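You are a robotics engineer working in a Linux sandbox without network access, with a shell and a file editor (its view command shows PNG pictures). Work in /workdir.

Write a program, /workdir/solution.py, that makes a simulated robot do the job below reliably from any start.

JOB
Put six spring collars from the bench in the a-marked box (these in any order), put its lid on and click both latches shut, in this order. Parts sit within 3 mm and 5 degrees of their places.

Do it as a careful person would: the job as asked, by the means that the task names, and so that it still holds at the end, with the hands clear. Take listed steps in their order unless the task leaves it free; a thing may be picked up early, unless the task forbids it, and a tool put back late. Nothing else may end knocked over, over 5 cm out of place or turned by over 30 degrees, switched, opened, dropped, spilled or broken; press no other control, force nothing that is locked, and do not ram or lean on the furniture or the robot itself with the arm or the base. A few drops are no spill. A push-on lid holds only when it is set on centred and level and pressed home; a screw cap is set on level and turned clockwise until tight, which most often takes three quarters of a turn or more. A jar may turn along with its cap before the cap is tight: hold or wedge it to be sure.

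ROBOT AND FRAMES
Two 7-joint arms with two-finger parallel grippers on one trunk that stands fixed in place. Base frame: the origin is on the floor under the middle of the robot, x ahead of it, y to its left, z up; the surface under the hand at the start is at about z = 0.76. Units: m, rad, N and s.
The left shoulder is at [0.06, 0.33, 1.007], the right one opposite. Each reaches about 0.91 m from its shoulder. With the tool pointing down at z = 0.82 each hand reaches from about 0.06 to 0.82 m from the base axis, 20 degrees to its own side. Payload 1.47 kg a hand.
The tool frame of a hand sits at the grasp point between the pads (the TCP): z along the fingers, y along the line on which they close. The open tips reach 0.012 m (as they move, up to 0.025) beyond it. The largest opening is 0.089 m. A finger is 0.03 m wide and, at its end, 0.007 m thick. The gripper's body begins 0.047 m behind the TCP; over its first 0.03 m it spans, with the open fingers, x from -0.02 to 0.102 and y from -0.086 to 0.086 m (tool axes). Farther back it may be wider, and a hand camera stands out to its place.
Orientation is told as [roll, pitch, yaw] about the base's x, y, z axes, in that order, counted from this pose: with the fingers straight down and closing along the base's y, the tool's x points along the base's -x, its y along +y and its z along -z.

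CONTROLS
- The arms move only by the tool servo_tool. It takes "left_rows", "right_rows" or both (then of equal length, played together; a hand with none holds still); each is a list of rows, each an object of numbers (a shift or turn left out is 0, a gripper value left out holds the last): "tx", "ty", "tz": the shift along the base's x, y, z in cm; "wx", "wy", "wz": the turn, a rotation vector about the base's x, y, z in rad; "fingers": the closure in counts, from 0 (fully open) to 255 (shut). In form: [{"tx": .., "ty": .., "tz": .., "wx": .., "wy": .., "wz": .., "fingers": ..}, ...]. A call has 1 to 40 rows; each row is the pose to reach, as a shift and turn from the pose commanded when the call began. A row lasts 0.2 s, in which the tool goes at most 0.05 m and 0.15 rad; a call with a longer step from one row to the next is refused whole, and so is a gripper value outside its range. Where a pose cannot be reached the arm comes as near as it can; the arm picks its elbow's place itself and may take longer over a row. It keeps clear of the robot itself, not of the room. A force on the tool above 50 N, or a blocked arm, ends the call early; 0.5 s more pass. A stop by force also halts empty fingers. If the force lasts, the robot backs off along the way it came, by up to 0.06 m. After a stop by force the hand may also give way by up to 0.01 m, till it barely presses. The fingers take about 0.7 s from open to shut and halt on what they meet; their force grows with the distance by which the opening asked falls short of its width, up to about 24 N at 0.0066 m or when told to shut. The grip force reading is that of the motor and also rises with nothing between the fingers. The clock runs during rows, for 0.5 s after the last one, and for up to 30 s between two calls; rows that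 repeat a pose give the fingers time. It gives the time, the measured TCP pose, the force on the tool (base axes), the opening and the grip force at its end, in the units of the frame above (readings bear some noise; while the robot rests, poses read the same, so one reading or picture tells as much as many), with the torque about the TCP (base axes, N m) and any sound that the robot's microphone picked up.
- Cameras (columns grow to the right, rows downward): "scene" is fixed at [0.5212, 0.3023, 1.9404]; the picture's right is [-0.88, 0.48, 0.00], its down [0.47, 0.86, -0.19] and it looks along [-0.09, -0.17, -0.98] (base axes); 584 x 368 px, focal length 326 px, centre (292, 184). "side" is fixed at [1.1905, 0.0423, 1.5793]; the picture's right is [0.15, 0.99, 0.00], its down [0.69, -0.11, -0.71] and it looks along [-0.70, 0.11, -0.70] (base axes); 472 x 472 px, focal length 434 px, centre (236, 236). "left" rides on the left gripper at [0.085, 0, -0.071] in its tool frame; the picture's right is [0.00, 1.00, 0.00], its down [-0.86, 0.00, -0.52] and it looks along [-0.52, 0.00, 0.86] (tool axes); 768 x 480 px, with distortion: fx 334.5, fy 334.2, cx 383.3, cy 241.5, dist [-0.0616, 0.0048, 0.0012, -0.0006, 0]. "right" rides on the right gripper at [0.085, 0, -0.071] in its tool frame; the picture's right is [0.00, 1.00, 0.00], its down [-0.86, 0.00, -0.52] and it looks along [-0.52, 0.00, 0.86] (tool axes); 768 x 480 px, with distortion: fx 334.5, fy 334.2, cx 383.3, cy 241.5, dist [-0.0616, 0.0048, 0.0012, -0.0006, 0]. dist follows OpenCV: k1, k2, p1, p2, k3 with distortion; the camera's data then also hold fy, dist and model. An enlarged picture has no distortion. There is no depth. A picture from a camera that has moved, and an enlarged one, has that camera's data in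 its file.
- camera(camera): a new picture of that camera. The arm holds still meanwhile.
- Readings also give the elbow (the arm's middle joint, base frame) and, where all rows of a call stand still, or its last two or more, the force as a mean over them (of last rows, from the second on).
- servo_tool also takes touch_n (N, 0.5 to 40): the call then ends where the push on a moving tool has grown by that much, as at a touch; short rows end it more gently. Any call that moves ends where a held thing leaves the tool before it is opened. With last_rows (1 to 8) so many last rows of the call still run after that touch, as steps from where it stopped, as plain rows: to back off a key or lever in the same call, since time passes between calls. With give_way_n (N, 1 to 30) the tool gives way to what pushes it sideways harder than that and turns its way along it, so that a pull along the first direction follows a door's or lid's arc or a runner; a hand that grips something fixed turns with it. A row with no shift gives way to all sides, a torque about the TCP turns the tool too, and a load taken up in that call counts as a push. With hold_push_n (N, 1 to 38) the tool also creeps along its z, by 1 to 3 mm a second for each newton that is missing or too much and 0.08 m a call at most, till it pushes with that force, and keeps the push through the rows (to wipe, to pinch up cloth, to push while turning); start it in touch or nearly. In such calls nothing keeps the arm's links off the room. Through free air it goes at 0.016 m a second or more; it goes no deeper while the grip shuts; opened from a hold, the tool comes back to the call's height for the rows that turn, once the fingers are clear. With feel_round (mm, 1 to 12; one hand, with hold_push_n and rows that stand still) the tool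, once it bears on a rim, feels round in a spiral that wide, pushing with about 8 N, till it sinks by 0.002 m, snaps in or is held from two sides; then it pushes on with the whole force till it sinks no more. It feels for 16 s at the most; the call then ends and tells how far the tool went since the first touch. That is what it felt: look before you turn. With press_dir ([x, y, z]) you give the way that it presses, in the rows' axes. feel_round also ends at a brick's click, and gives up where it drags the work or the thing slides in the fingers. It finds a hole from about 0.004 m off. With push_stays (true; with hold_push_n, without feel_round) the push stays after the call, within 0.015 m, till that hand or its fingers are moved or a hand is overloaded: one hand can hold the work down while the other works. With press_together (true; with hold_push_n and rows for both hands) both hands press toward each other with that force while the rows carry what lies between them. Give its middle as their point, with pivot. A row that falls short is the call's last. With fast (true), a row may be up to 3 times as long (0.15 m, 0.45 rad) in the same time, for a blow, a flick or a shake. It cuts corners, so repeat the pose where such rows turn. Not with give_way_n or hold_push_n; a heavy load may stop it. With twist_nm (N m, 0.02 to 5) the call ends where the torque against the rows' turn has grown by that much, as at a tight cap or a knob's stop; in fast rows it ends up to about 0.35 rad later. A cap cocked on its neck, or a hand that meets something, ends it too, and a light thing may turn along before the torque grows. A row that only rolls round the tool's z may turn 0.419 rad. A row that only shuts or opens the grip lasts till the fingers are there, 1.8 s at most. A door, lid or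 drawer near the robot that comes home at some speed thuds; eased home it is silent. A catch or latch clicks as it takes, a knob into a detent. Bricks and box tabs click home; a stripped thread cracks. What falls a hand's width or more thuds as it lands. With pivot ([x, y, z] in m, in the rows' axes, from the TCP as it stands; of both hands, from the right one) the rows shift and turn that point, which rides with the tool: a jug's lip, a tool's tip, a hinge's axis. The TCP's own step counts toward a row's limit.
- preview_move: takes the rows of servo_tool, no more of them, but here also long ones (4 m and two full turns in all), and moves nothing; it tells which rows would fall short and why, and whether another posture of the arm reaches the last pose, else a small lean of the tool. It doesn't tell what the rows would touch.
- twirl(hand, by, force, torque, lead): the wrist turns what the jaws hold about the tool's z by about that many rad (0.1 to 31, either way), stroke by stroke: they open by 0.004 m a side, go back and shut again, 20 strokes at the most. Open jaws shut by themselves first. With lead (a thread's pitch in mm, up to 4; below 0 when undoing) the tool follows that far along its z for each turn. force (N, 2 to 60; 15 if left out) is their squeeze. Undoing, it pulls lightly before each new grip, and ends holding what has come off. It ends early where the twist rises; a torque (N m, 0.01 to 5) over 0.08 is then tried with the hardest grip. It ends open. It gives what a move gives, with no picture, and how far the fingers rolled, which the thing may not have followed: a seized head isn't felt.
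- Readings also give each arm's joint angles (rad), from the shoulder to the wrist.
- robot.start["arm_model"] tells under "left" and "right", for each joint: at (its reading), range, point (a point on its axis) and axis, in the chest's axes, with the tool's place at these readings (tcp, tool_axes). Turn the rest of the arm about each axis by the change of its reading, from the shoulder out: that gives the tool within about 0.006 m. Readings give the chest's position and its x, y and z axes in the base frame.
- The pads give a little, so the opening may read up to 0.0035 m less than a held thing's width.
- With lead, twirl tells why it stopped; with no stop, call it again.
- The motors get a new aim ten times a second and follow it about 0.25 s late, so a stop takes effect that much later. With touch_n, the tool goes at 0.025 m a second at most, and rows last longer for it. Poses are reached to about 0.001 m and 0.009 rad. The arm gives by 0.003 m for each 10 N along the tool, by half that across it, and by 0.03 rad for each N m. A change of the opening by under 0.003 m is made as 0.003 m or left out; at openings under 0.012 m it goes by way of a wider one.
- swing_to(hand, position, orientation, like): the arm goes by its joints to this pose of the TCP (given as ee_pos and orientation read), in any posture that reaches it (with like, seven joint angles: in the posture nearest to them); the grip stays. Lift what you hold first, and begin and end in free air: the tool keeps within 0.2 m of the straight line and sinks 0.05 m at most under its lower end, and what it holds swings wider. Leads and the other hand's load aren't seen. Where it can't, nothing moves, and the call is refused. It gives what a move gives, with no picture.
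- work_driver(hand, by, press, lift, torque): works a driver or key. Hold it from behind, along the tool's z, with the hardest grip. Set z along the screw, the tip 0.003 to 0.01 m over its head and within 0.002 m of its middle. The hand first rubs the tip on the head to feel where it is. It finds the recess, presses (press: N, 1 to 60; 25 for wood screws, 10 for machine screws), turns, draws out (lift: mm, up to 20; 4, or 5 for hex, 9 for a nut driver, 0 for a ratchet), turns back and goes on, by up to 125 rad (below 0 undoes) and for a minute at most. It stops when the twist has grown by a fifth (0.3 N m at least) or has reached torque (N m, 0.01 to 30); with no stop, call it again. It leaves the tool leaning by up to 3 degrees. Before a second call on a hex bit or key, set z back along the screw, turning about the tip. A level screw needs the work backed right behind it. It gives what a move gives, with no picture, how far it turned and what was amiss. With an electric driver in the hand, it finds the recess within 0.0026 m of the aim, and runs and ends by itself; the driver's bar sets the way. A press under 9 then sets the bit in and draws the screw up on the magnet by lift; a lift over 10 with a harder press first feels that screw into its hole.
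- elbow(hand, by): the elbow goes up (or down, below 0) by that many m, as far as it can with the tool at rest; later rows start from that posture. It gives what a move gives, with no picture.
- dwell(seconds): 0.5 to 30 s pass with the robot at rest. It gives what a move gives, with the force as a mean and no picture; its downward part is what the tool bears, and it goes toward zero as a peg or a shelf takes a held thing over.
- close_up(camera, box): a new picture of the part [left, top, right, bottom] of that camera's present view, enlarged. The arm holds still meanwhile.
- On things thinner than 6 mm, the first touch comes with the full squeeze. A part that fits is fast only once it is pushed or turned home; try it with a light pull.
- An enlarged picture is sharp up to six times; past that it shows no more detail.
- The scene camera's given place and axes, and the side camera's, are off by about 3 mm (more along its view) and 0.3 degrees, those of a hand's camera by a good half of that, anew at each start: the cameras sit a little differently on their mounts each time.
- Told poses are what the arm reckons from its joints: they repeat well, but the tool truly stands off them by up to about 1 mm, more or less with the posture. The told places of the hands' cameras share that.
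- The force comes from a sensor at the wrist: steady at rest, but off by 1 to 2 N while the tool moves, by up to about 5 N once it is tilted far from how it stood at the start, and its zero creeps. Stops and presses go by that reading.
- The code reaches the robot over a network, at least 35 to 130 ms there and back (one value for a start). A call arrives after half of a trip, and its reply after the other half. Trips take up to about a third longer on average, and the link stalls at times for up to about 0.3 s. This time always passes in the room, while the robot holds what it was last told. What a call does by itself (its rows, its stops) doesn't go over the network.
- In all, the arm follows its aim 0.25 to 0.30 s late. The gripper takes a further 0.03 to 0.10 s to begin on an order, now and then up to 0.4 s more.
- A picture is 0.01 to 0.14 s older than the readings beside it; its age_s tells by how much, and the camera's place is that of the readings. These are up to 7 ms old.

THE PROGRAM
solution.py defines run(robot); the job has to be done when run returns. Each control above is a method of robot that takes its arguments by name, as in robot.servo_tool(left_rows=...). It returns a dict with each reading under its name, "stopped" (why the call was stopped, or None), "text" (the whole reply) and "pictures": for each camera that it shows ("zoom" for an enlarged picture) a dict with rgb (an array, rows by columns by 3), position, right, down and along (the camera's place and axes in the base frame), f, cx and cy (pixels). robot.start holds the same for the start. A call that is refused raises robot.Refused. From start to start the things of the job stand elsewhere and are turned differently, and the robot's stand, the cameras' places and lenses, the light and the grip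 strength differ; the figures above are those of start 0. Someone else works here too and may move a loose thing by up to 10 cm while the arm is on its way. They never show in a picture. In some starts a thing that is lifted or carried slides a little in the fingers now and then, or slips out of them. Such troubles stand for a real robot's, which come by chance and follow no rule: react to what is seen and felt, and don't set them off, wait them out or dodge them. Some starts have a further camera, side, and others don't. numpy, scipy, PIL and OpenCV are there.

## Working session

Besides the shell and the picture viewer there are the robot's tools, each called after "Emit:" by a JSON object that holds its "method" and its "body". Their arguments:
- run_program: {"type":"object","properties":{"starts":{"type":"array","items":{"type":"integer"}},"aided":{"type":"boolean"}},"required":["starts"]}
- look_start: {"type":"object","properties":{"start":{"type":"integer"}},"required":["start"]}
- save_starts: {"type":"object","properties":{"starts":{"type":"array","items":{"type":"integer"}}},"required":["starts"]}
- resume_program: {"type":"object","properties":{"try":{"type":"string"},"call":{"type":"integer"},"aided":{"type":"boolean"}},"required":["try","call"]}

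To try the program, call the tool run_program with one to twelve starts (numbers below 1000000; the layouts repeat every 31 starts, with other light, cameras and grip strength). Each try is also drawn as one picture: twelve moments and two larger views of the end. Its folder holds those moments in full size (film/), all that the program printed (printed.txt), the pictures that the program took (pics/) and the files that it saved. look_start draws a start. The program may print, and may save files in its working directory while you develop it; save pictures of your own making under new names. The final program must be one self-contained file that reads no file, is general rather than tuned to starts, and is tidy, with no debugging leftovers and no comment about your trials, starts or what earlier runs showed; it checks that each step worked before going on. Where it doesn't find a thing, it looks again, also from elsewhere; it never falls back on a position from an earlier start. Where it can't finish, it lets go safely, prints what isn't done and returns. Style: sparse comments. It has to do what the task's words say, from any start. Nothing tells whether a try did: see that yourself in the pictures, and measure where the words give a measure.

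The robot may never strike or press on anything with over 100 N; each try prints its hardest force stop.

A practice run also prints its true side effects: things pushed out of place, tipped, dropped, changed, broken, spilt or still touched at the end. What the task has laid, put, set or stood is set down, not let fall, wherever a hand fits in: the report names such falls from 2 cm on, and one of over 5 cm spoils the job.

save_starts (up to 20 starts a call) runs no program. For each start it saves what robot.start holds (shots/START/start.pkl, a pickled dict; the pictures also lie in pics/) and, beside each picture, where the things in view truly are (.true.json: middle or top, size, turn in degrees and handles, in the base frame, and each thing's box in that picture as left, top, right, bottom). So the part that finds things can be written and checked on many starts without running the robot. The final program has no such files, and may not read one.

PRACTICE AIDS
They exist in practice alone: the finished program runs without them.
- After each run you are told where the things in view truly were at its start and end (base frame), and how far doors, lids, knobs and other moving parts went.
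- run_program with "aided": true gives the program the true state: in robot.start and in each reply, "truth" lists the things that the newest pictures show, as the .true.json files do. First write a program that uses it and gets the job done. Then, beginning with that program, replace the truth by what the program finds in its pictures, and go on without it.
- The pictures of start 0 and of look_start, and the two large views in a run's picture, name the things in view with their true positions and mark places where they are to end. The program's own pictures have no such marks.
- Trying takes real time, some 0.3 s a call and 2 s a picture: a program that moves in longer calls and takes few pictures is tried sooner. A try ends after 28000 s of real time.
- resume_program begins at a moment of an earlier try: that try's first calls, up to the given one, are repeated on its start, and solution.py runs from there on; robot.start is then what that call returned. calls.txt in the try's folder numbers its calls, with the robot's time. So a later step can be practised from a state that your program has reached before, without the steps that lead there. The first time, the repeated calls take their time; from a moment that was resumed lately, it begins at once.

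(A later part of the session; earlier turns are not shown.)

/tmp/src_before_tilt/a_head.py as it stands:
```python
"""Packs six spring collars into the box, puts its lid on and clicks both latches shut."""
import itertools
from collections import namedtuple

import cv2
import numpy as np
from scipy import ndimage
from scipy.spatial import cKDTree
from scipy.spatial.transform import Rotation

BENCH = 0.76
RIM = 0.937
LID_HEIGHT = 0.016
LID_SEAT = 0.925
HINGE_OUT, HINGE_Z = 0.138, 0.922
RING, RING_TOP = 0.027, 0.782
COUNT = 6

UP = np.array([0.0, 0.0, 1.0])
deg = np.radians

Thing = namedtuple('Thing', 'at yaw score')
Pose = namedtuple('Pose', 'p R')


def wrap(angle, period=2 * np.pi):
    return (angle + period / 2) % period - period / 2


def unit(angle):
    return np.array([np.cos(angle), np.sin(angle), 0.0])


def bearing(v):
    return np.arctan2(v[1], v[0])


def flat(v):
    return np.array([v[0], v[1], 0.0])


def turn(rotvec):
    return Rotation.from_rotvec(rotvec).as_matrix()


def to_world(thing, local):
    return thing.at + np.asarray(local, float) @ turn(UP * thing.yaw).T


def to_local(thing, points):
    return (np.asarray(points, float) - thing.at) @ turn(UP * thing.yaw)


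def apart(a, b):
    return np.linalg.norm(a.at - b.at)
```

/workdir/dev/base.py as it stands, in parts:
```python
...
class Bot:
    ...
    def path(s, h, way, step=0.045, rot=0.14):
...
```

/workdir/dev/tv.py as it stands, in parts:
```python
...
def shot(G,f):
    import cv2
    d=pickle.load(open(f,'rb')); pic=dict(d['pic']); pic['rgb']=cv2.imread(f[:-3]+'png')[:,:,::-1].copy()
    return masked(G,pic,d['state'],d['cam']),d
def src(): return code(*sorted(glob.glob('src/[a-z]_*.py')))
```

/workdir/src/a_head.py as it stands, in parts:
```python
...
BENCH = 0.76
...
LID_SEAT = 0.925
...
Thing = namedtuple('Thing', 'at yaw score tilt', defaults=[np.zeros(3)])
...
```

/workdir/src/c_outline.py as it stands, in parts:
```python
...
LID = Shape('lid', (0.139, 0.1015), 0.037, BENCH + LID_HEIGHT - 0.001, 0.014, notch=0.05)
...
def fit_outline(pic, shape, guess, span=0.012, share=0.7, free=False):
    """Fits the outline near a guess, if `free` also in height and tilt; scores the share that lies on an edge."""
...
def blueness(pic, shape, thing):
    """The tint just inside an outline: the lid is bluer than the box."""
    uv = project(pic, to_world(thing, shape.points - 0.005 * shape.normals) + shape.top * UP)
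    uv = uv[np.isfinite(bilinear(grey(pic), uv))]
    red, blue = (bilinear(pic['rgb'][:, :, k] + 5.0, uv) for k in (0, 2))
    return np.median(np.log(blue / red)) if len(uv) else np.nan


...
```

```bash
cd /workdir && cat src/b_vision.py src/c_outline.py src/g_collars.py
```

```text
# ---------------------------------------------------------------- pictures

def project(pic, points):
    d = np.asarray(points, float) - pic['position']
    depth = d @ pic['along']
    x, y = (d @ pic[k] / np.maximum(depth, 1e-3) for k in ('right', 'down'))
    r2 = x * x + y * y
    if pic.get('dist') is not None:
        k1, k2, p1, p2, k3 = pic['dist']
        gain = 1 + r2 * (k1 + r2 * (k2 + r2 * k3))
        x, y = (x * gain + 2 * p1 * x * y + p2 * (r2 + 2 * x * x),
                y * gain + 2 * p2 * x * y + p1 * (r2 + 2 * y * y))
    uv = np.stack([pic['f'] * x + pic['cx'], pic.get('fy', pic['f']) * y + pic['cy']], -1) - 0.5
    return np.where(((depth > 1e-3) & (r2 < 4))[..., None], uv, -1e4)


def bilinear(image, uv):
    uv = np.asarray(uv)
    values = ndimage.map_coordinates(image, [uv[..., 1].ravel(), uv[..., 0].ravel()], order=1, cval=np.nan)
    return values.reshape(uv.shape[:-1])


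def grey(pic):
    """Brightness, with NaN where the camera sees its own fingers."""
    if 'grey' not in pic:
        image = pic['rgb'].astype(np.float32).mean(2)
        hidden = np.zeros(image.shape, np.uint8)
        for part in pic.get('fingers', ()):
            uv = project(pic, part)
            uv = uv[uv[:, 0] > -1e4]
            if len(uv) > 2:
                cv2.fillConvexPoly(hidden, cv2.convexHull(np.round(uv).astype(np.int32)), 1)
        image[hidden > 0] = np.nan
        pic['grey'] = image
    return pic['grey']


class TopView:
    """A picture resampled on a level plane: columns run along x, rows along y."""

    def __init__(self, pic, centre, half, z, res):
        self.pic, self.z, self.res = pic, z, res
        self.corner = np.asarray(centre[:2], float) - half
        xs, ys = (self.corner[k] + res * np.arange(int(2 * half[k] / res)) for k in (0, 1))
        self.points = np.stack(np.broadcast_arrays(xs[None, :], ys[:, None], z), -1)
        self.uv = project(pic, self.points).astype(np.float32)
        shrink = res * pic['f'] / np.linalg.norm(np.append(centre[:2], z) - pic['position'])
        source = cv2.GaussianBlur(grey(pic), (0, 0), 0.4 * shrink) if shrink > 1.5 else grey(pic)
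        self.image = self.resample(source)
        self.seen = np.isfinite(self.image)

    def resample(self, image):
        return cv2.remap(image, self.uv, None, cv2.INTER_LINEAR, borderValue=np.nan)

    def cell(self, points):
        eye = self.pic['position']
        scale = (eye[2] - self.z) / (eye[2] - points[..., 2:])
        return (eye[:2] + (points[..., :2] - eye[:2]) * scale - self.corner) / self.res


def peaks(score, size, most, least):
    rows, cols = np.nonzero((score == ndimage.maximum_filter(score, size)) & (score > least))
    order = np.argsort(-score[rows, cols])[:most]
    return list(zip(rows[order], cols[order]))


# ---------------------------------------------------------------- collars

def circle(radius, z, n=48):
    a = np.linspace(0, 2 * np.pi, n, endpoint=False)
    return np.stack([radius * np.cos(a), radius * np.sin(a), np.full(n, z)], 1)


def handle_wires(shift=0.0):
    wires = []
    for side, stem_z, loop_z in ((-1, 0.780, 0.763), (1, 0.763, 0.780)):
        root, tip = np.array([0.025, side * 0.011]), np.array([0.094, side * 0.044])
        across = shift * np.array([-side * 0.43, 0.9])
        wires.append([[*(root + (tip - root) * k + across), z]
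                      for z, start, n in ((stem_z, 0.15, 18), (loop_z, 0.58, 8))
                      for k in np.linspace(start, 0.95, n)])
    return np.array(wires)


COIL = np.stack([circle(RING, z) for z in (0.764, 0.769, 0.775, 0.780)])
HANDLES = handle_wires()


def wire_evidence(view):
    """How strongly each cell stands out from the bench round it, 0 to 1."""
    image = np.where(view.seen, view.image, np.median(view.image[view.seen]))
    step = 0.003 / view.res
    small = cv2.resize(image, None, fx=1 / step, fy=1 / step, interpolation=cv2.INTER_NEAREST)
    ground = cv2.medianBlur(small.astype(np.uint8), 17).astype(np.float32)
    ground = cv2.resize(ground, image.shape[::-1], interpolation=cv2.INTER_LINEAR)
    rise = (image - ground) / (12 + 0.45 * ground)
    return np.where(view.seen, np.clip(np.maximum(rise, -rise - 0.3), 0, 1), np.nan).astype(np.float32)


def seen_mean(values, least=0.4):
    seen = np.isfinite(values)
    return np.where(seen, values, 0).sum(-1) / np.maximum(seen.sum(-1), least * values.shape[-1])


def coil_score(view, evidence, centres):
    def level(points):
        return bilinear(evidence, view.cell(centres[:, None, None, :] + points))
    coil = level(COIL).mean(1)
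    inside = level(np.stack([circle(RING - 0.0055, z) for z in (0.762, 0.781)])).min(1)
    outside = level(np.stack([circle(RING + 0.0055, z) for z in (0.762, 0.781)])).min(1)
    return seen_mean(coil - 0.5 * (inside + outside), 0.7)


def handle_score(view, evidence, centre, yaws):
    spin = Rotation.from_rotvec(np.outer(yaws, UP)).as_matrix()

    def level(shift):
        return bilinear(evidence, view.cell(centre + np.einsum('aij,hkj->ahki', spin, handle_wires(shift))))
    wire = np.maximum(level(-0.001), level(0.001))
    each = seen_mean(wire - np.minimum(level(-0.006), level(0.006)), 0.6)
    return 0.5 * (each.mean(1) + each.min(1))


def find_collars(pic, centre, half, res=0.001, least=0.5):
    """Collars lying on the bench; `at` is the middle of the coil and `yaw` points between the handles."""
    view = TopView(pic, centre, np.asarray(half), 0.772, res)
    if view.seen.mean() < 0.02:
        return []
    evidence = wire_evidence(view)
    n = int(0.042 / res)
    r = res * np.hypot(*np.mgrid[-n:n + 1, -n:n + 1])
    ring, beside = abs(r - RING) < 0.0035, (r < 0.019) | ((r > 0.035) & (r < 0.041))
    kernel = (ring / ring.sum() - beside / beside.sum()).astype(np.float32)
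    rough = cv2.filter2D(np.nan_to_num(evidence), -1, kernel, borderType=cv2.BORDER_CONSTANT)
    grid = np.array([(x, y, 0.0) for x in range(-3, 4) for y in range(-3, 4)])
    found = []
    for row, col in peaks(rough, int(0.03 / res), 16, 0.12):
        at = flat(view.points[row, col])
        for step in (0.0012, 0.0003):
            scores = coil_score(view, evidence, at + grid * step)
            at, coil = at + grid[scores.argmax()] * step, scores.max()
        yaws = deg(np.arange(0, 360, 1.5))
        scores = ndimage.gaussian_filter1d(handle_score(view, evidence, at, yaws), 0.8, mode='wrap')
        found.append(Thing(at, wrap(yaws[scores.argmax()]), np.sqrt(max(coil, 0) * max(scores.max(), 0))))
    return distinct(collar for collar in found if collar.score > least)


def covers(collar, other):
    x, y, _ = to_local(collar, other.at)
    return apart(collar, other) < 0.045 or (0 < x < 0.1 and abs(y) < 0.05 and other.score < collar.score - 0.12)


def distinct(collars):
    kept = []
    for collar in sorted(collars, key=lambda c: -c.score):
        if not any(covers(other, collar) for other in kept):
            kept.append(collar)
    return kept




# ---------------------------------------------------------------- box and lid

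class Shape:
    """A rounded oblong outline; from outside, an edge shows `skirt` lower than its top."""

    def __init__(self, name, half, radius, top, skirt, notch=0.0):
        self.name, self.half, self.radius, self.top, self.skirt = name, np.array(half), radius, top, skirt
        a = np.linspace(0, 2 * np.pi, 144, endpoint=False)
        rough = np.stack([np.cos(a), np.sin(a), 0 * a], 1) * [*half, 0]
        rough /= abs(rough[:, :2] / half).max(1, keepdims=True)
        core = np.clip(rough, [*(radius - self.half), 0], [*(self.half - radius), 0])
        normals = (rough - core) / np.linalg.norm(rough - core, axis=1, keepdims=True)
        points = core + radius * normals
        keep = abs(points[:, 1]) >= notch
        self.points, self.normals = points[keep], normals[keep]

    def outside(self, local):
        """Signed distance from the outline, seen from above."""
        q = abs(local[..., :2]) - self.half + self.radius
        return np.linalg.norm(np.maximum(q, 0), axis=-1) + np.minimum(q.max(-1), 0) - self.radius


BOX = Shape('box', (0.135, 0.097), 0.033, RIM - 0.001, 0.002)
LID = Shape('lid', (0.139, 0.1015), 0.037, BENCH + LID_HEIGHT - 0.001, 0.014, notch=0.05)


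def edge_offsets(pic, points, normals, up, span, step):
    """Where brightness falls along each normal, and by what share; NaN where it can't be seen."""
    offsets = step * np.arange(-round(span / step) - 2, round(span / step) + 3)
    lines = (points[:, None, None] + normals[:, None, None] * offsets[:, None, None]
             + np.cross(up, normals)[:, None, None] * np.linspace(-0.003, 0.003, 5)[:, None])
    profile = np.median(bilinear(grey(pic), project(pic, lines)), axis=2)
    seen = np.isfinite(profile).all(1)
    profile = ndimage.gaussian_filter1d(np.nan_to_num(profile), 0.7, axis=1)
    fall = profile[:, :-2] - profile[:, 2:]
    top = 1 + (fall * (1 - 0.5 * (offsets[1:-1] / span) ** 2))[:, 1:-1].argmax(1)
    rows = np.arange(len(top))
    before, peak, after = (fall[rows, top + k] for k in (-1, 0, 1))
    fine = np.clip(0.5 * (after - before) / np.maximum(2 * peak - before - after, 1e-3), -0.5, 0.5)
    return np.where(seen, offsets[top + 1] + step * fine, np.nan), peak / (profile[rows, top + 1] + 10)


def robust_solve(matrix, values, scale):
    solution = np.zeros(matrix.shape[1])
    for width in (8, 4, 2, 1, 1, 1):
        weight = 1 / (1 + ((values - matrix @ solution) / (width * scale)) ** 2) ** 2
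        normal = matrix.T @ (matrix * weight[:, None]) + 0.02 * np.eye(len(solution))
        solution = np.linalg.solve(normal, matrix.T @ (values * weight))
    return solution


def fit_outline(pic, shape, guess, span=0.012, share=0.7, free=False):
    """Fits the outline near a guess, if `free` also in height and tilt; scores the share that lies on an edge."""
    step = max(0.0005, 0.7 * np.linalg.norm(guess.at + UP * shape.top - pic['position']) / pic['f'])
    unknowns = np.array([1, 1, 1, 10, 10, 10, 0.05] if free else [1, 1, 0.3 * (step < 0.001), 0, 0, 10, 0.1])
    fit, grown = guess._replace(score=0.0), 0.0
    for reach in (span,) * (1 + 2 * free) + (span / 2, 0.003, 0.003):
        centre, R = fit.at + UP * shape.top, axes(fit)
        normals, up = shape.normals @ R.T, R[:, 2]
        arms = shape.points @ R.T + grown * normals
        facing = ((pic['position'] - centre - arms) * normals).sum(1) > 0
        points = centre + arms - np.outer(shape.skirt * facing, up)
        offset, fall = edge_offsets(pic, points, normals, up, max(reach, 3 * step), step)
        seen = np.isfinite(offset)
        edge = seen & (fall > 0.05)
        if edge.sum() < 25:
            return guess._replace(score=0.0)
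        rays = points - pic['position']
        apparent = normals - np.outer((rays * normals).sum(1) / (rays @ up), up)
        matrix = np.column_stack([apparent, np.cross(arms, apparent), np.ones(len(arms))])[edge]
        change = unknowns * robust_solve(matrix * unknowns, offset[edge], max(step, reach / 6))
        yaw, tilt = yaw_and_tilt(turn(change[3:6]) @ R)
        if not free:
            change[2] = np.clip(change[2], *(guess.at[2] - fit.at[2] + np.array([-0.006, 0.006])))
        fit = Thing(fit.at + change[:3], yaw, 0.0, tilt)
        grown = np.clip(grown + change[6], -step - 0.001, step + 0.001)
    agree = abs(offset[edge] - matrix[:, :6] @ change[:6]) < 0.0005 + step
    pinned = np.linalg.eigvalsh(matrix[agree, :2].T @ matrix[agree, :2])[0]
    return fit._replace(at=fit.at if free else flat(fit.at) + guess.at[2] * UP,
                        score=min(1.0, pinned / 8) * agree.sum() / max(seen.sum(), share * len(seen)))


def find_outline(pic, shape, near, half, free=False):
    """The best match for the outline within a region, at about the height and tilt of `near`."""
    res, n = 0.004, 50
    view = TopView(pic, near.at, np.asarray(half) + 0.16, shape.top + near.at[2], res)
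    if view.seen.mean() < 0.03:
        return near._replace(score=0.0)
    level = np.log(cv2.medianBlur(np.nan_to_num(view.image).astype(np.float32), 3) + 20)
    slopes = [np.nan_to_num(np.where(ndimage.binary_erosion(view.seen, iterations=2), g, 0))
              for g in np.gradient(level)[::-1]]
    gain = 1 / (np.hypot(*slopes) + 0.08)
    slopes = [cv2.GaussianBlur((g * gain).astype(np.float32), (0, 0), 1.2 + free) for g in slopes]
    centre, yaws, scores = near.at + shape.top * UP, deg(np.arange(0, 180, 4)), []
    for yaw in yaws:
        R = axes(near._replace(yaw=yaw))
        cells = view.cell(centre + shape.points @ R.T) - view.cell(centre)
        cols, rows = np.clip(np.round(cells), -n, n).astype(int).T + n
        scores.append(0)
        for slope, part in zip(slopes, (shape.normals @ R.T).T):
            kernel = np.zeros((2 * n + 1, 2 * n + 1), np.float32)
            np.add.at(kernel, (rows, cols), -part / len(part))
            scores[-1] += cv2.filter2D(slope, -1, kernel, borderType=cv2.BORDER_CONSTANT)
    scores = np.array(scores)
    guesses = [near._replace(at=view.points[row, col] - shape.top * UP, yaw=yaws[scores[:, row, col].argmax()])
               for row, col in peaks(scores.max(0), 5, 6, 0.04)]
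    return best([near._replace(score=0.0)] + [fit_outline(pic, shape, guess, 0.012 * (1 + free), free=free) for guess in guesses])


def blueness(pic, shape, thing):
    """The tint just inside an outline: the lid is bluer than the box."""
    uv = project(pic, to_world(thing, shape.points - 0.005 * shape.normals) + shape.top * UP)
    uv = uv[np.isfinite(bilinear(grey(pic), uv))]
    red, blue = (bilinear(pic['rgb'][:, :, k] + 5.0, uv) for k in (0, 2))
    return np.median(np.log(blue / red)) if len(uv) else np.nan


def blocked_ground(pics):
    """Bench cells under the tall blue block: those whose whole column looks blue from everywhere."""
    cells = np.stack(np.meshgrid(np.arange(0.2, 1.05, 0.015), np.arange(-0.9, 0.9, 0.015), 0), -1).reshape(-1, 3)
    blue_votes, other_votes = np.zeros((2, len(cells)))
    for pic in pics:
        red, green, blue = cv2.GaussianBlur(pic['rgb'], (0, 0), 1.5).astype(np.float32).transpose(2, 0, 1)
        patches, _ = cv2.findContours(((blue > 1.6 * red + 15) & (blue > 1.25 * green + 10)).astype(np.uint8),
                                      cv2.RETR_EXTERNAL, cv2.CHAIN_APPROX_SIMPLE)
        mask = np.zeros(red.shape, np.float32)
        for patch in patches:
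            if cv2.contourArea(patch) > 300:
                cv2.fillConvexPoly(mask, cv2.convexHull(patch), 1)
        mask[np.isnan(grey(pic)) | ((mask == 0) & (red > 95))] = np.nan
        for z in (0.78, 0.87, 0.96):
            seen = bilinear(mask, project(pic, cells + z * UP))
            blue_votes += seen > 0.5
            other_votes += seen < 0.5
    return cells[(blue_votes >= 2) & (other_votes <= 0.25 * blue_votes)]

    # -------- collars

    def others(self, collar):
        return [other for other in self.room.collars if other is not collar]

    def fits_at(self, arm, collar, grasp, others):
        """Whether the hand can come down on the collar, there, with this grasp."""
        if any(hand is arm and apart(old, collar) < 0.01 and np.allclose(way, grasp, atol=0.05) for hand, old, way in self.failed):
            return False
        pose = coil_pose(collar, grasp)
        above = shifted(pose, HOVER * UP)
        if not (arm.reaches(pose) and arm.reaches(above, 0.003)):
            return False
        body = hand_body(COIL_GAP)
        points = pose.p + body @ pose.R.T
        return (self.room.clearance(arm, [pose, above], body, BENCH - 0.01) > 0.008
                and self.room.collar_distance(points, others) > 0.005
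                and cKDTree(to_world(collar, HANDLES.reshape(-1, 3))).query(points)[0].min() > 0.006)

    def seat(self, end):
        """Where a stack stands: coils at opposite ends and sides, so that the handles nest."""
        box = self.room.box
        frame = Thing(box.at, box.yaw + np.pi * end, 1)
        return Thing(to_world(frame, [-0.076, -0.02, 0]), frame.yaw + deg(2), 1)

    def has_way(self, arm, collar, grasp, goal):
        pose = coil_pose(collar, grasp)
        body = hand_body(0.01, in_tool(pose, to_world(collar, COLLAR_BODY)))
        return next(self.room.routes(arm, shifted(pose, HOVER * UP), goal, body), None) is not None

    def packing_plan(self, arm, collar, others):
        ends = [end for end in (0, 1) if self.stacks[end] < COUNT / 2 and self.stacks[end] <= self.stacks[1 - end] + 1]
        for end, twist in itertools.product(sorted(ends, key=self.stacks.__getitem__), deg([0, 11, -11])):
            grasp = Grasp(twist, PACK_LEAN, -1)
            inside = coil_pose(self.seat(end), grasp)
            over = at_height(inside, OVER_BOX)
            if (arm.reaches(over, 0.008) and arm.reaches(inside) and self.fits_at(arm, collar, grasp, others)
                    and self.has_way(arm, collar, grasp, over)):
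                return grasp, end
        return None

    def staging_spots(self, others):
        """Free places within the patch where the collars lay, from which a hand can pack."""
        low, high = np.min(self.places, axis=0), np.max(self.places, axis=0)
        grid = [np.array([x, y, 0]) for x in np.arange(low[0], high[0], 0.03) for y in np.arange(low[1], high[1] + 0.03, 0.03)]
        for at in sorted(grid, key=lambda at: np.linalg.norm(at - self.left.shoulder)):
            for yaw in deg([0, -45, 45, -90]):
                spot = Thing(at, yaw, 1)
                wires = to_world(spot, COLLAR_BODY)
                if (self.room.collar_distance(wires, others) > 0.028 and self.room.distance(wires).min() > 0.05
                        and any(arm.reaches(coil_pose(spot, Grasp(0, PACK_LEAN, -1)), 0.03)
                                and self.packing_plan(arm, spot, others) for arm in (self.left, self.right))):
                    yield spot

    def relay_plan(self, arm, collar, others, spots):
        outward = bearing(collar.at - arm.shoulder)
        for lean, swing, side in itertools.product(deg([0, 15, 25, 33, 40, 46, 52]),
                                                   deg([0, 15, -15, 30, -30, 60, -60, 90, -90]), (-1, 1)):
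            grasp = Grasp(outward + swing - collar.yaw, lean, side)
            if self.fits_at(arm, collar, grasp, others):
                for spot in spots:
                    if (self.fits_at(arm, spot, grasp, others)
                            and self.has_way(arm, collar, grasp, shifted(coil_pose(spot, grasp), HOVER * UP))):
                        return grasp, spot
        return None

    def choose(self):
        """The next thing to do with a collar: pack it, or bring it to where it can be packed."""
        arms = sorted((self.left, self.right), key=lambda arm: arm is not self.working)
        collars = sorted(self.room.collars, key=lambda collar: np.linalg.norm(collar.at - self.left.shoulder))
        for arm, last_resort in [(arm, False) for arm in arms] + [(arm, True) for arm in arms]:
            for collar in collars:
                plan = self.packing_plan(arm, collar, self.others(collar))
                if plan:
                    return self.pack, arm, collar, *plan
            if arm is self.right or last_resort:
                spots = list(itertools.islice(self.staging_spots(collars), 60 if last_resort else 8))
                for collar in collars:
                    if not self.packing_plan(self.left, collar, self.others(collar)):
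                        plan = self.relay_plan(arm, collar, self.others(collar), spots)
                        if plan:
                            return self.relay, arm, collar, *plan
        self.must_search, self.failed = True, []
        raise Hitch('no collar is within reach')

    def peek_pose(self, arm, collar, grasp):
        """Near the grasp, but with the whole collar in view ahead of the fingers."""
        hover = shifted(coil_pose(collar, grasp), HOVER * UP)
        if grasp.lean == PACK_LEAN:
            return hover
        eye, slant = hover.p + hover.R @ CAMERA + 0.02 * UP, grasp.lean - CAMERA_TILT + deg(12)
        sighted = flat(eye) + unit(collar.yaw + grasp.twist) * np.tan(slant) * (eye[2] - RING_TOP)
        peek = arm.pulled_in(shifted(hover, to_world(collar, [0.03, 0, 0.02]) - sighted))
        return peek if self.room.clearance(arm, [peek], hand_body(COIL_GAP)) > 0.015 else hover

    def pick_collar(self, arm, collar, grasp):
        """Takes the collar up; gives how it hangs in the hand, or None if it has to be planned for anew."""
        self.use(arm)
        self.go(arm, self.peek_pose(arm, collar, grasp), COIL_GAP)
        self.room.collars = self.others(collar)
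        seen = self.notice_collars(arm.picture(), collar.at, (0.15, 0.15), 0.0008)
        near = min(seen, key=lambda other: apart(other, collar), default=None)
        if near is None or apart(near, collar) > 0.03:
            self.must_search = True
            raise Hitch('a collar is no longer where it was')
        if apart(near, collar) > 0.008 or abs(wrap(near.yaw - collar.yaw)) > deg(6):
            return None
        pose = coil_pose(near, grasp)
        arm.follow(between(arm.pose, arm.pulled_in(shifted(pose, 0.04 * UP), 0.002)) + [shifted(pose, 0.028 * UP)] * 2)
        if arm.touch(pose, 4, 0.004) and arm.pose.p[2] > pose.p[2] + 0.004:
            raise Hitch('the fingers came down on something')
        arm.grip(0)
        if not 0.006 < arm.gap < 0.018:
            arm.grip(COIL_GAP)
            raise Hitch('the fingers did not close on the coil')
        self.room.collars = self.others(near)
        pose = arm.pose
        arm.load = Load('collar', in_tool(pose, to_world(near, COLLAR_BODY)), 0.002, pose)
        arm.move(shifted(pose, HOVER * UP), 0.016)
        return self.held_collar(arm, near, pose)

    def held_collar(self, arm, collar, pose):
        """The collar's place and turn relative to the hand's heading."""
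        pic, lift = arm.picture(), (arm.pose.p[2] - pose.p[2]) * UP
        pic.update(position=pic['position'] - lift, fingers=[piece - lift for piece in pic['fingers']])
        for seen in find_collars(pic, collar.at, (0.12, 0.12), 0.0008, least=0.4):
            if apart(seen, collar) < 0.012 and abs(wrap(seen.yaw - collar.yaw)) < deg(20):
                collar = seen
        hand = Thing(flat(arm.pose.p), heading_and_lean(arm.pose.R)[0], 1)
        return Thing(to_local(hand, collar.at), wrap(collar.yaw - hand.yaw), 1)

    def placing_pose(self, arm, held, grasp, spot):
        heading = spot.yaw - held.yaw
        return Pose(spot.at - turn(UP * heading) @ held.at + arm.load.home.p[2] * UP, attitude(heading, grasp.lean))

    def release_collar(self, arm):
        arm.load = None
        arm.grip(arm.gap + 0.012)
        arm.move(shifted(arm.pose, 0.03 * UP), 0.01)
        self.rise(arm)

    def relay(self, arm, collar, grasp, spot):
        held = self.pick_collar(arm, collar, grasp)
        if held is not None:
            pose = self.placing_pose(arm, held, grasp, spot)
            self.go(arm, shifted(pose, HOVER * UP))
            near = shifted(pose, 0.008 * UP)
            arm.set_down(between(arm.pose, near) + between(near, shifted(pose, -0.004 * UP), 0.002), pose.p[2])
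            self.release_collar(arm)
            self.room.collars.append(spot)

    def come_over_box(self, arm, held, grasp, end):
        """Brings the collar over its stack, making sure that the box is still there."""
        before = None
        for _ in range(3):
            box, pose = self.room.box, self.placing_pose(arm, held, grasp, self.seat(end))
            self.go(arm, at_height(pose, OVER_BOX))
            fit = fit_outline(arm.picture(), BOX, box, share=0.3)
            if (fit.score > 0.5 and coincide(fit, box, 0.007)) or (before and coincide(before, box, 0.005)):
                return pose
            before = box
            self.measure_box(arm)
        raise Hitch('the box is not where it should be')

    def pack(self, arm, collar, grasp, end):
        held = self.pick_collar(arm, collar, grasp)
        if held is None:
            return
        pose = self.come_over_box(arm, held, grasp, end)
        top = self.stack_tops[end]
        near, lowest = shifted(pose, (top + 0.012) * UP), shifted(pose, -0.003 * UP)
        arm.move(at_height(pose, OVER_BOX - 0.005))
        arm.set_down(between(arm.pose, near) + between(near, lowest, 0.002), pose.p[2] + top)
        level = arm.pose.p[2] - pose.p[2]
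        if level > top + 0.03:
            self.stack_tops[end] = min(level, 0.08)
            raise Hitch('something is in the way in the box')
        self.release_collar(arm)
        self.stacks[end] += 1
        self.stack_tops[end] = level + 0.023

    def next_collar(self):
        if self.must_search or not self.room.collars:
            self.search_collars()
            if not self.wanted():
                return
            if not self.room.collars:
                raise Hitch('no more collars were found')
        if len(self.places) < len(self.room.collars):
            self.places = [collar.at for collar in self.room.collars]
        action, arm, collar, grasp, goal = self.choose()
        try:
            action(arm, collar, grasp, goal)
        except Hitch as hitch:
            self.lost_over_box += isinstance(hitch, Slipped) and BOX.outside(to_local(self.room.box, arm.pose.p)) < 0.05
            self.failed.append((arm, collar, grasp))
            self.must_search = True
            raise

    def pack_collars(self):
        for _ in range(10 * COUNT):
            if self.wanted() == 0:
                return
            self.attempt(self.next_collar, 8)
        raise Unfinished
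```

```bash
cd /workdir && cat dev/wrap.py | head -80; grep -n "heard\|##" runs/039_start4/log.txt | cut -c1-260 | tail -40
```

```text
# ================= development log (not part of the final program)
import pickle as _pickle, time as _time, traceback as _tb, sys as _sys
np.set_printoptions(precision=4, suppress=True, linewidth=200)
_run = run
class _Spy:
    def __init__(s, robot):
        s._r = robot; s.start = robot.start; s.Refused = robot.Refused; s.n = 0; s.state = {k: v for k, v in robot.start.items() if k != 'pictures'}
        s.seen = s._things(robot.start); s.log = open('log.txt', 'w'); s.cpu = _time.process_time()
        s.say('start', s.seen)
    def say(s, *a): print(*a, file=s.log, flush=True)
    def _things(s, rep):
        out = []
        for t in rep.get('truth') or []:
            if 'centre' not in t: continue
            n = t['name']
            if n == 'spring collar': out.append(('C', *t['centre'], t['yaw'], t['tilt']))
            elif n == 'A-marked box': out.append(('BOX', *t['centre'], t['yaw'], t['tilt']))
            elif n == 'A-marked box lid': out.append(('LID', *t['centre'], t['yaw'], t['tilt']))
            elif 'box' in n and 'latch' in n: out.append((n.split()[-2], t['now']))
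        return out
    def __getattr__(s, name):
        def call(**kw):
            cpu = _time.process_time() - s.cpu
            who = '<'.join(f.name for f in _tb.extract_stack()[-2:0:-1] if f.filename == _tb.extract_stack()[-1].filename and f.name not in ('servo', 'follow', 'attempt', 'run', 'move', '<listcomp>', 'next_collar', 'pack_collars'))
            s.n += 1
            try: rep = getattr(s._r, name)(**kw)
            except s.Refused as e:
                s.say(s.n, who, name, 'REFUSED', e); raise
            s.state.update({k: v for k, v in rep.items() if k != 'pictures'})
            h = 'left' if 'left_rows' in kw or 'left' in (kw.get('camera'), kw.get('hand')) else 'right'
            extra = [l for l in rep['text'].split('\n') if l and not l.startswith(('left_', 'right_', 'chest', 'time', 'stopped', 'left joints', 'right joints'))]
            st = s.state
            if name == 'preview_move':
                if 'fall short' in rep['text']: s.say(s.n, who, 'PREVIEW', rep['text'][:260])
            elif name in ('camera', 'close_up'):
                pic = list(rep['pictures'].values())[0]
                _pickle.dump(dict(pic={k: v for k, v in pic.items() if k != 'rgb'}, cam=kw['camera'], state=dict(st), who=who), open(f'v{s.n:03d}.pkl', 'wb'))
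                cv2.imwrite(f'v{s.n:03d}.png', pic['rgb'][:, :, ::-1])
                s.say(s.n, '%.1f' % st['time'], who, kw['camera'])
            else:
                s.say(s.n, '%.1f' % st['time'], who, h[0], len(kw.get(h + '_rows', [])), st[h + '_ee_pos'], 'F', st[h + '_contact_force'], 'gap', st[h + '_finger_gap'],
                      'q', ' '.join('%.1f' % q for q in st[h + '_joint angles']), 'ez %.2f' % st[h + '_elbow'][2], ('TOUCH' if 'changed by as much as was asked' in rep['stopped'] else 'STOP ' + rep['stopped'][:300]) if rep.get('stopped') else '', extra or '', 'cpu %.1f' % cpu if cpu > 1 else '')
            if rep.get('truth') is not None:
                now = s._things(rep); new = [t for t in now if not any(t[0] == u[0] and np.allclose(t[1:4], u[1:4], atol=0.0015) and np.allclose(t[4:], u[4:], atol=1.5) for u in s.seen)]
                if new: s.say('      truth', *new)
                s.seen = (new + s.seen)[:40] if not any(t[0] != 'C' for t in new) else new + [u for u in s.seen if u[0] == 'C' or u[0] not in [t[0] for t in new]]
            s.cpu = _time.process_time()
            return rep
        return call
def run(robot):
    spy = _Spy(robot)
    class Tee:
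        def write(s, x): spy.log.write(x if x == '\n' else ' ## ' + x); out.write(x)
        def flush(s): out.flush()
    out = _sys.stdout; _sys.stdout = Tee()
    try: _run(spy)
    finally: _sys.stdout = out
166: ## lid level 7.6 -1.2
185: ## flick ##   ## right ##   ## 0 ##   ## 30.0 ##   ## 60.0
210:193 352.7 grip<pinch<shut_latch<<lambda><shut_latches r 1 [0.4258, 0.1626, 0.9604] F [-3.1, -1.2, 13.2] gap 0.0272 q 0.7 0.5 0.3 1.4 -0.2 1.3 -0.1 ez 1.24  ['heard: click'] 
212: ## pinch ##   ## right ##   ## gap ##   ## 0.0272 ##   ## climb ##   ## 2.2 ##   ## True
221: ## flick ##   ## right ##   ## 1 ##   ## -55.0 ##   ## 60.0
248: ## pinch ##   ## left ##   ## gap ##   ## 0.0296 ##   ## climb ##   ## 2.5 ##   ## False
249:229 418.2 grip<unpinch<shut_latch<<lambda><shut_latches l 1 [0.6628, 0.0499, 0.9616] F [0.2, 0.2, -0.4] gap 0.038 q 0.7 0.8 -0.6 0.9 0.4 1.5 1.4 ez 1.17  ['heard: click'] 
253: ## the latch did not click; trying again
260: ## flick ##   ## right ##   ## 1 ##   ## -55.0 ##   ## 60.0
282: ## pinch ##   ## left ##   ## gap ##   ## 0.0268 ##   ## climb ##   ## 3.2 ##   ## False
286: ## the latch did not click; trying again
293: ## flick ##   ## right ##   ## 1 ##   ## -55.0 ##   ## 60.0
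314: ## pinch ##   ## left ##   ## gap ##   ## 0.0268 ##   ## climb ##   ## 3.1 ##   ## False
318: ## the latch did not click; trying again
325: ## flick ##   ## right ##   ## 1 ##   ## -55.0 ##   ## 60.0
347: ## pinch ##   ## left ##   ## gap ##   ## 0.0272 ##   ## climb ##   ## 3.0 ##   ## False
351: ## the latch did not click; trying again
353: ## Not done: 1 of the latches did not click shut.
```

```bash
cd /workdir && sed -n 236,254p runs/039_start4/log.txt | cut -c1-260; echo; grep -n "##" runs/039_start50/log.txt | cut -c1-200 | tail -20; tail -45 runs/039_start50/log.txt | cut -c1-220
```

```text
217 395.7 picture<look_down<measure<measure_covered_box<shut_latch<<lambda><shut_latches left
219 400.6 go<look_down<measure<measure_covered_box<shut_latch<<lambda><shut_latches l 20 [0.534, 0.0855, 1.0461] F [0.1, 0.9, -0.2] gap 0.0328 q 1.2 0.3 -0.7 1.6 -0.1 1.4 1.1 ez 1.28   
220 402.5 go<look_down<measure<measure_covered_box<shut_latch<<lambda><shut_latches l 6 [0.5279, 0.0725, 1.0451] F [0.2, 0.5, -0.9] gap 0.0328 q 1.4 0.4 -0.9 1.5 -0.2 1.4 1.8 ez 1.27   
221 402.5 picture<look_down<measure<measure_covered_box<shut_latch<<lambda><shut_latches left
223 404.8 go<pinch<shut_latch<<lambda><shut_latches l 6 [0.6621, 0.0484, 0.9932] F [0.1, 0.1, -0.1] gap 0.044 q 0.7 0.8 -0.6 0.8 0.4 1.6 1.4 ez 1.17   
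224 404.8 picture<confirm_covered_box<pinch<shut_latch<<lambda><shut_latches left
225 406.1 pinch<shut_latch<<lambda><shut_latches l 2 [0.6625, 0.0497, 0.9729] F [-0.3, 0.1, -0.2] gap 0.044 q 0.7 0.8 -0.6 0.9 0.4 1.5 1.4 ez 1.18   
226 408.6 touch<pinch<shut_latch<<lambda><shut_latches l 10 [0.6629, 0.0495, 0.9593] F [0.0, 0.0, 0.5] gap 0.044 q 0.7 0.8 -0.6 1.0 0.4 1.4 1.4 ez 1.18 TOUCH  
      truth ('rear', 13.7)
227 410.2 press<pinch<shut_latch<<lambda><shut_latches l 5 [0.6624, 0.0499, 0.9582] F [-2.2, 0.6, 10.9] gap 0.0452 q 0.7 0.8 -0.6 1.0 0.4 1.5 1.4 ez 1.18   
228 415.9 grip<pinch<shut_latch<<lambda><shut_latches l 1 [0.6635, 0.0493, 0.9607] F [1.5, 0.0, 12.8] gap 0.0296 q 0.7 0.8 -0.6 1.0 0.4 1.5 1.4 ez 1.17   
      truth ('LID', 0.545, 0.105, 0.933, -25.0, 0) ('rear', 7.0)
 ## pinch ##   ## left ##   ## gap ##   ## 0.0296 ##   ## climb ##   ## 2.5 ##   ## False
229 418.2 grip<unpinch<shut_latch<<lambda><shut_latches l 1 [0.6628, 0.0499, 0.9616] F [0.2, 0.2, -0.4] gap 0.038 q 0.7 0.8 -0.6 0.9 0.4 1.5 1.4 ez 1.17  ['heard: click'] 
      truth ('rear', -0.0)
230 419.5 rise<unpinch<shut_latch<<lambda><shut_latches l 3 [0.6626, 0.0497, 0.986] F [0.1, 0.2, -0.3] gap 0.038 q 0.7 0.8 -0.6 0.9 0.4 1.5 1.4 ez 1.17   
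231 420.5 rise<unpinch<shut_latch<<lambda><shut_latches l 2 [0.663, 0.0502, 0.9961] F [0.0, 0.2, -0.4] gap 0.038 q 0.7 0.9 -0.6 0.8 0.4 1.6 1.4 ez 1.17   
 ## the latch did not click; trying again
233 425.0 go<park<use<measure_covered_box<flick<shut_latch<<lambda><shut_latches l 18 [0.2991, 0.5599, 1.1507] F [0.0, 0.0, -0.6] gap 0.038 q 0.5 -0.8 -0.7 1.9 -0.5 1.8 2.1 ez 1.25   

49: ## no clear way for the left hand; trying again
52: ## no clear way for the left hand; trying again
200: ## lid level -1.7 -2.5
211: ## flick ##   ## left ##   ## 0 ##   ## -45.0 ##   ## 60.0
239: ## pinch ##   ## left ##   ## gap ##   ## 0.0272 ##   ## climb ##   ## 1.9 ##   ## True
267: ## the lid was not found; trying again
288: ## the lid was not found; trying again
309: ## the lid was not found; trying again
330: ## the lid was not found; trying again
332: ## Not done: 1 of the latches did not click shut.
 ## the lid was not found; trying again
279 479.8 go<look_down<measure<measure_covered_box<flick<shut_latch<<lambda><shut_latches r 2 [0.4418, 0.1762, 1.045] F [-0.2, 0.2, 0.1] gap 0.0228 q 1.2 0.7 -0.2 0.9 -0.4 1.6 1.7 ez 1.20   
280 479.8 picture<look_down<measure<measure_covered_box<flick<shut_latch<<lambda><shut_latches right
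282 485.1 go<look_down<measure<measure_covered_box<flick<shut_latch<<lambda><shut_latches r 20 [0.4507, 0.1694, 1.0444] F [0.0, -0.4, 0.1] gap 0.0228 q 0.6 0.7 0.4 0.9 0.0 1.6 -1.0 ez 1.20   
283 487.0 go<look_down<measure<measure_covered_box<flick<shut_latch<<lambda><shut_latches r 6 [0.452, 0.1695, 1.0462] F [0.0, -0.4, -0.1] gap 0.0228 q 0.4 0.7 0.6 0.9 0.1 1.6 -1.6 ez 1.19   
284 487.0 picture<look_down<measure<measure_covered_box<flick<shut_latch<<lambda><shut_latches right
286 488.4 go<look_down<measure<measure_covered_box<flick<shut_latch<<lambda><shut_latches r 2 [0.4384, 0.1724, 1.0555] F [-0.1, -0.4, -0.2] gap 0.0228 q 0.4 0.7 0.6 0.9 0.1 1.6 -1.6 ez 1.20   
287 488.4 picture<look_down<measure<measure_covered_box<flick<shut_latch<<lambda><shut_latches right
289 493.6 go<look_down<measure<measure_covered_box<flick<shut_latch<<lambda><shut_latches r 20 [0.4312, 0.1787, 1.0558] F [0.0, 0.3, 0.1] gap 0.0228 q 1.1 0.6 -0.0 0.9 -0.3 1.6 1.1 ez 1.21   
290 495.7 go<look_down<measure<measure_covered_box<flick<shut_latch<<lambda><shut_latches r 7 [0.4302, 0.1802, 1.0564] F [-0.1, 0.4, 0.2] gap 0.0228 q 1.2 0.7 -0.2 0.9 -0.4 1.6 1.7 ez 1.20   
291 495.7 picture<look_down<measure<measure_covered_box<flick<shut_latch<<lambda><shut_latches right
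293 497.4 go<look_down<measure<measure_covered_box<flick<shut_latch<<lambda><shut_latches r 2 [0.4495, 0.1643, 1.0554] F [-0.2, 0.3, 0.1] gap 0.0228 q 1.2 0.7 -0.2 0.9 -0.4 1.6 1.7 ez 1.20   
294 497.4 picture<look_down<measure<measure_covered_box<flick<shut_latch<<lambda><shut_latches right
296 502.6 go<look_down<measure<measure_covered_box<flick<shut_latch<<lambda><shut_latches r 20 [0.4555, 0.1598, 1.0555] F [-0.1, -0.2, -0.1] gap 0.0228 q 0.5 0.7 0.5 0.9 0.0 1.6 -0.9 ez 1.21   
297 504.4 go<look_down<measure<measure_covered_box<flick<shut_latch<<lambda><shut_latches r 6 [0.4576, 0.158, 1.0563] F [-0.2, -0.2, -0.3] gap 0.0228 q 0.4 0.7 0.6 0.9 0.1 1.6 -1.6 ez 1.20   
298 504.4 picture<look_down<measure<measure_covered_box<flick<shut_latch<<lambda><shut_latches right
300 506.1 go<look_down<measure<measure_covered_box<flick<shut_latch<<lambda><shut_latches r 2 [0.4378, 0.1733, 1.0567] F [0.0, -0.4, -0.2] gap 0.0228 q 0.4 0.7 0.6 0.9 0.1 1.6 -1.6 ez 1.19   
301 506.1 picture<look_down<measure<measure_covered_box<flick<shut_latch<<lambda><shut_latches right
303 511.4 go<look_down<measure<measure_covered_box<flick<shut_latch<<lambda><shut_latches r 20 [0.4313, 0.1777, 1.0566] F [-0.2, 0.3, 0.1] gap 0.0228 q 1.1 0.6 -0.0 0.9 -0.3 1.6 1.1 ez 1.21   
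304 513.3 go<look_down<measure<measure_covered_box<flick<shut_latch<<lambda><shut_latches r 6 [0.4303, 0.1796, 1.0562] F [-0.2, 0.3, 0.2] gap 0.0228 q 1.2 0.7 -0.2 0.9 -0.4 1.6 1.7 ez 1.20   
305 513.3 picture<look_down<measure<measure_covered_box<flick<shut_latch<<lambda><shut_latches right
 ## the lid was not found; trying again
307 514.9 go<look_down<measure<measure_covered_box<flick<shut_latch<<lambda><shut_latches r 2 [0.4417, 0.1765, 1.0454] F [-0.2, 0.3, 0.1] gap 0.0228 q 1.2 0.7 -0.2 0.9 -0.4 1.6 1.7 ez 1.20   
308 514.9 picture<look_down<measure<measure_covered_box<flick<shut_latch<<lambda><shut_latches right
310 520.1 go<look_down<measure<measure_covered_box<flick<shut_latch<<lambda><shut_latches r 20 [0.4494, 0.1706, 1.0453] F [-0.3, -0.1, -0.1] gap 0.0228 q 0.5 0.7 0.5 0.9 0.0 1.6 -0.9 ez 1.20   
311 522.1 go<look_down<measure<measure_covered_box<flick<shut_latch<<lambda><shut_latches r 6 [0.4522, 0.168, 1.0454] F [-0.2, -0.3, -0.1] gap 0.0228 q 0.4 0.7 0.6 0.9 0.2 1.6 -1.6 ez 1.19   
312 522.1 picture<look_down<measure<measure_covered_box<flick<shut_latch<<lambda><shut_latches right
314 523.7 go<look_down<measure<measure_covered_box<flick<shut_latch<<lambda><shut_latches r 2 [0.4406, 0.1725, 1.056] F [-0.2, -0.4, -0.2] gap 0.0228 q 0.4 0.7 0.6 0.9 0.2 1.6 -1.6 ez 1.20   
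315 523.7 picture<look_down<measure<measure_covered_box<flick<shut_latch<<lambda><shut_latches right
317 528.9 go<look_down<measure<measure_covered_box<flick<shut_latch<<lambda><shut_latches r 20 [0.4331, 0.1768, 1.057] F [-0.4, 0.1, 0.3] gap 0.0228 q 1.1 0.6 -0.0 0.9 -0.3 1.6 1.1 ez 1.21   
318 530.8 go<look_down<measure<measure_covered_box<flick<shut_latch<<lambda><shut_latches r 6 [0.4307, 0.1794, 1.0549] F [-0.2, 0.3, 0.2] gap 0.0228 q 1.2 0.7 -0.2 0.9 -0.4 1.6 1.7 ez 1.20   
319 530.8 picture<look_down<measure<measure_covered_box<flick<shut_latch<<lambda><shut_latches right
321 532.4 go<look_down<measure<measure_covered_box<flick<shut_latch<<lambda><shut_latches r 2 [0.4485, 0.1642, 1.0582] F [-0.3, 0.2, 0.2] gap 0.0228 q 1.2 0.7 -0.2 0.9 -0.4 1.6 1.7 ez 1.20   
322 532.4 picture<look_down<measure<measure_covered_box<flick<shut_latch<<lambda><shut_latches right
324 537.7 go<look_down<measure<measure_covered_box<flick<shut_latch<<lambda><shut_latches r 20 [0.4552, 0.1598, 1.0577] F [-0.4, 0.0, 0.6] gap 0.0228 q 0.5 0.7 0.4 0.9 0.1 1.6 -1.0 ez 1.21   
325 539.6 go<look_down<measure<measure_covered_box<flick<shut_latch<<lambda><shut_latches r 6 [0.4569, 0.1574, 1.0566] F [0.0, -0.3, -0.1] gap 0.0228 q 0.4 0.7 0.6 0.9 0.2 1.6 -1.6 ez 1.20   
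326 539.6 picture<look_down<measure<measure_covered_box<flick<shut_latch<<lambda><shut_latches right
328 541.2 go<look_down<measure<measure_covered_box<flick<shut_latch<<lambda><shut_latches r 2 [0.4386, 0.1735, 1.0563] F [-0.1, -0.3, -0.2] gap 0.0228 q 0.4 0.7 0.6 0.9 0.2 1.6 -1.6 ez 1.19   
329 541.2 picture<look_down<measure<measure_covered_box<flick<shut_latch<<lambda><shut_latches right
331 546.4 go<look_down<measure<measure_covered_box<flick<shut_latch<<lambda><shut_latches r 20 [0.4315, 0.1779, 1.0555] F [-0.1, 0.4, 0.2] gap 0.0228 q 1.1 0.6 -0.0 0.9 -0.3 1.6 1.1 ez 1.21   
332 548.3 go<look_down<measure<measure_covered_box<flick<shut_latch<<lambda><shut_latches r 6 [0.4295, 0.1792, 1.0557] F [-0.2, 0.4, 0.1] gap 0.0228 q 1.2 0.7 -0.2 0.9 -0.4 1.6 1.7 ez 1.20   
333 548.3 picture<look_down<measure<measure_covered_box<flick<shut_latch<<lambda><shut_latches right
 ## the lid was not found; trying again
335 553.7 go<park<<lambda><clear_hands r 20 [0.2994, -0.5601, 1.1512] F [-0.1, 0.2, 0.2] gap 0.0228 q 0.7 -0.9 -0.8 1.9 -0.6 1.9 2.4 ez 1.23   
 ## Not done: 1 of the latches did not click shut.
```

```bash
cd /workdir && cat dev/tv.py; cat > dev/t_m.py <<'E'
import sys; sys.path.insert(0,'dev')
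from tv import *
G=src(); globals().update(G)
import glob,pickle
d=sys.argv[1]
t=[l for l in open(d+'/log.txt') if "'LID'" in l][-1]; print(t[:300])
import re
v=eval(re.search(r"\('LID'[^)]*\)",t).group(0))
g=Thing(np.array([v[1],v[2],LID_SEAT-BENCH]),np.radians(v[4]),1)
for n in sys.argv[2:]:
    pic=shot(G,f'{d}/v{n}.pkl')
    f=fit_outline(pic,LID,g,free=True); f2=fit_outline(pic,LID,g)
    print(n,np.round(1000*(f.at-g.at),1),np.degrees(f.yaw-g.yaw).round(1),round(f.score,2),np.degrees(f.tilt).round(2),'| fixed',np.round(1000*(f2.at-g.at),1),round(f2.score,2),blueness(pic,LID,f))
E
python dev/t_m.py runs/039_start50 280 284 287 291 294 298; grep -n "picture<look_down<measure" runs/039_start50/log.txt | cut -c1-150 | head -20
```

```text
import pickle, json, glob, sys, os, time
sys.path.insert(0,'dev')
def code(*parts):
    g={}
    exec(compile(''.join(open(f).read() for f in parts),'src','exec'),g); return g
def truth(i):
    T={}
    for f in glob.glob(f'shots/{i}/pics/*.true.json'):
        for t in json.load(open(f))['things']:
            if 'centre' in t: T[(t['name'],tuple(t['centre']))]=t
    return list(T.values())
import numpy as np
def ring_of(t):
    a=np.radians(t['yaw']); c,s=np.cos(a),np.sin(a)
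    return np.array([t['centre'][0]-0.0345*c+0.006*s, t['centre'][1]-0.0345*s-0.006*c,0]),a
def ring_of(t):
    a=np.radians(t['yaw']); c,s=np.cos(a),np.sin(a)
    return np.array([t['centre'][0]-0.033*c+0.008*s, t['centre'][1]-0.033*s-0.008*c,0]),a
ALL=['src/a_head.py','src/b_vision.py','src/c_outline.py','src/d_arm.py']
def masked(G,pic,state,cam):
    if cam not in('left','right'): return pic
    a=G['Arm'].__new__(G['Arm']); a.readings=state; a.side=cam
    return a.with_fingers(pic)
def start(G,i):
    s=pickle.load(open(f'shots/{i}/start.pkl','rb'))
    s['pictures']={k:masked(G,p,s,k) for k,p in s['pictures'].items()}
    return s
def shot(G,f):
    import cv2
    d=pickle.load(open(f,'rb')); pic=dict(d['pic']); pic['rgb']=cv2.imread(f[:-3]+'png')[:,:,::-1].copy()
    return masked(G,pic,d['state'],d['cam']),d
def src(): return code(*sorted(glob.glob('src/[a-z]_*.py')))
      truth ('LID', 0.535, 0.288, 0.934, -35.0, 0) ('rear', 12.9)

4:5 10.1 picture<look_down<measure<measure_box<survey left
174:151 281.2 picture<look_down<measure<put_lid_on left
177:155 288.1 picture<look_down<measure<put_lid_on left
180:159 293.8 picture<look_down<measure<measure_box<put_lid_on left
183:163 300.9 picture<look_down<measure<measure_box<put_lid_on left
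205:183 337.2 picture<look_down<measure<put_lid_on left
207:186 340.2 picture<look_down<measure<measure_covered_box<flick<shut_latch<<lambda><shut_latches left
210:190 347.1 picture<look_down<measure<measure_covered_box<flick<shut_latch<<lambda><shut_latches left
226:203 373.2 picture<look_down<measure<measure_covered_box<shut_latch<<lambda><shut_latches left
229:207 380.1 picture<look_down<measure<measure_covered_box<shut_latch<<lambda><shut_latches left
247:223 407.1 picture<look_down<measure<measure_covered_box<flick<shut_latch<<lambda><shut_latches right
250:227 414.3 picture<look_down<measure<measure_covered_box<flick<shut_latch<<lambda><shut_latches right
253:231 417.4 picture<look_down<measure<measure_covered_box<flick<shut_latch<<lambda><shut_latches right
256:235 424.9 picture<look_down<measure<measure_covered_box<flick<shut_latch<<lambda><shut_latches right
258:238 426.6 picture<look_down<measure<measure_covered_box<flick<shut_latch<<lambda><shut_latches right
261:242 433.7 picture<look_down<measure<measure_covered_box<flick<shut_latch<<lambda><shut_latches right
263:245 435.3 picture<look_down<measure<measure_covered_box<flick<shut_latch<<lambda><shut_latches right
266:249 442.5 picture<look_down<measure<measure_covered_box<flick<shut_latch<<lambda><shut_latches right
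269:252 444.2 picture<look_down<measure<measure_covered_box<flick<shut_latch<<lambda><shut_latches right
272:256 451.5 picture<look_down<measure<measure_covered_box<flick<shut_latch<<lambda><shut_latches rightTraceback (most recent call last):
  File "/workdir/dev/t_m.py", line 12, in <module>
    f=fit_outline(pic,LID,g,free=True); f2=fit_outline(pic,LID,g)
  File "src", line 297, in fit_outline
TypeError: tuple indices must be integers or slices, not str
```

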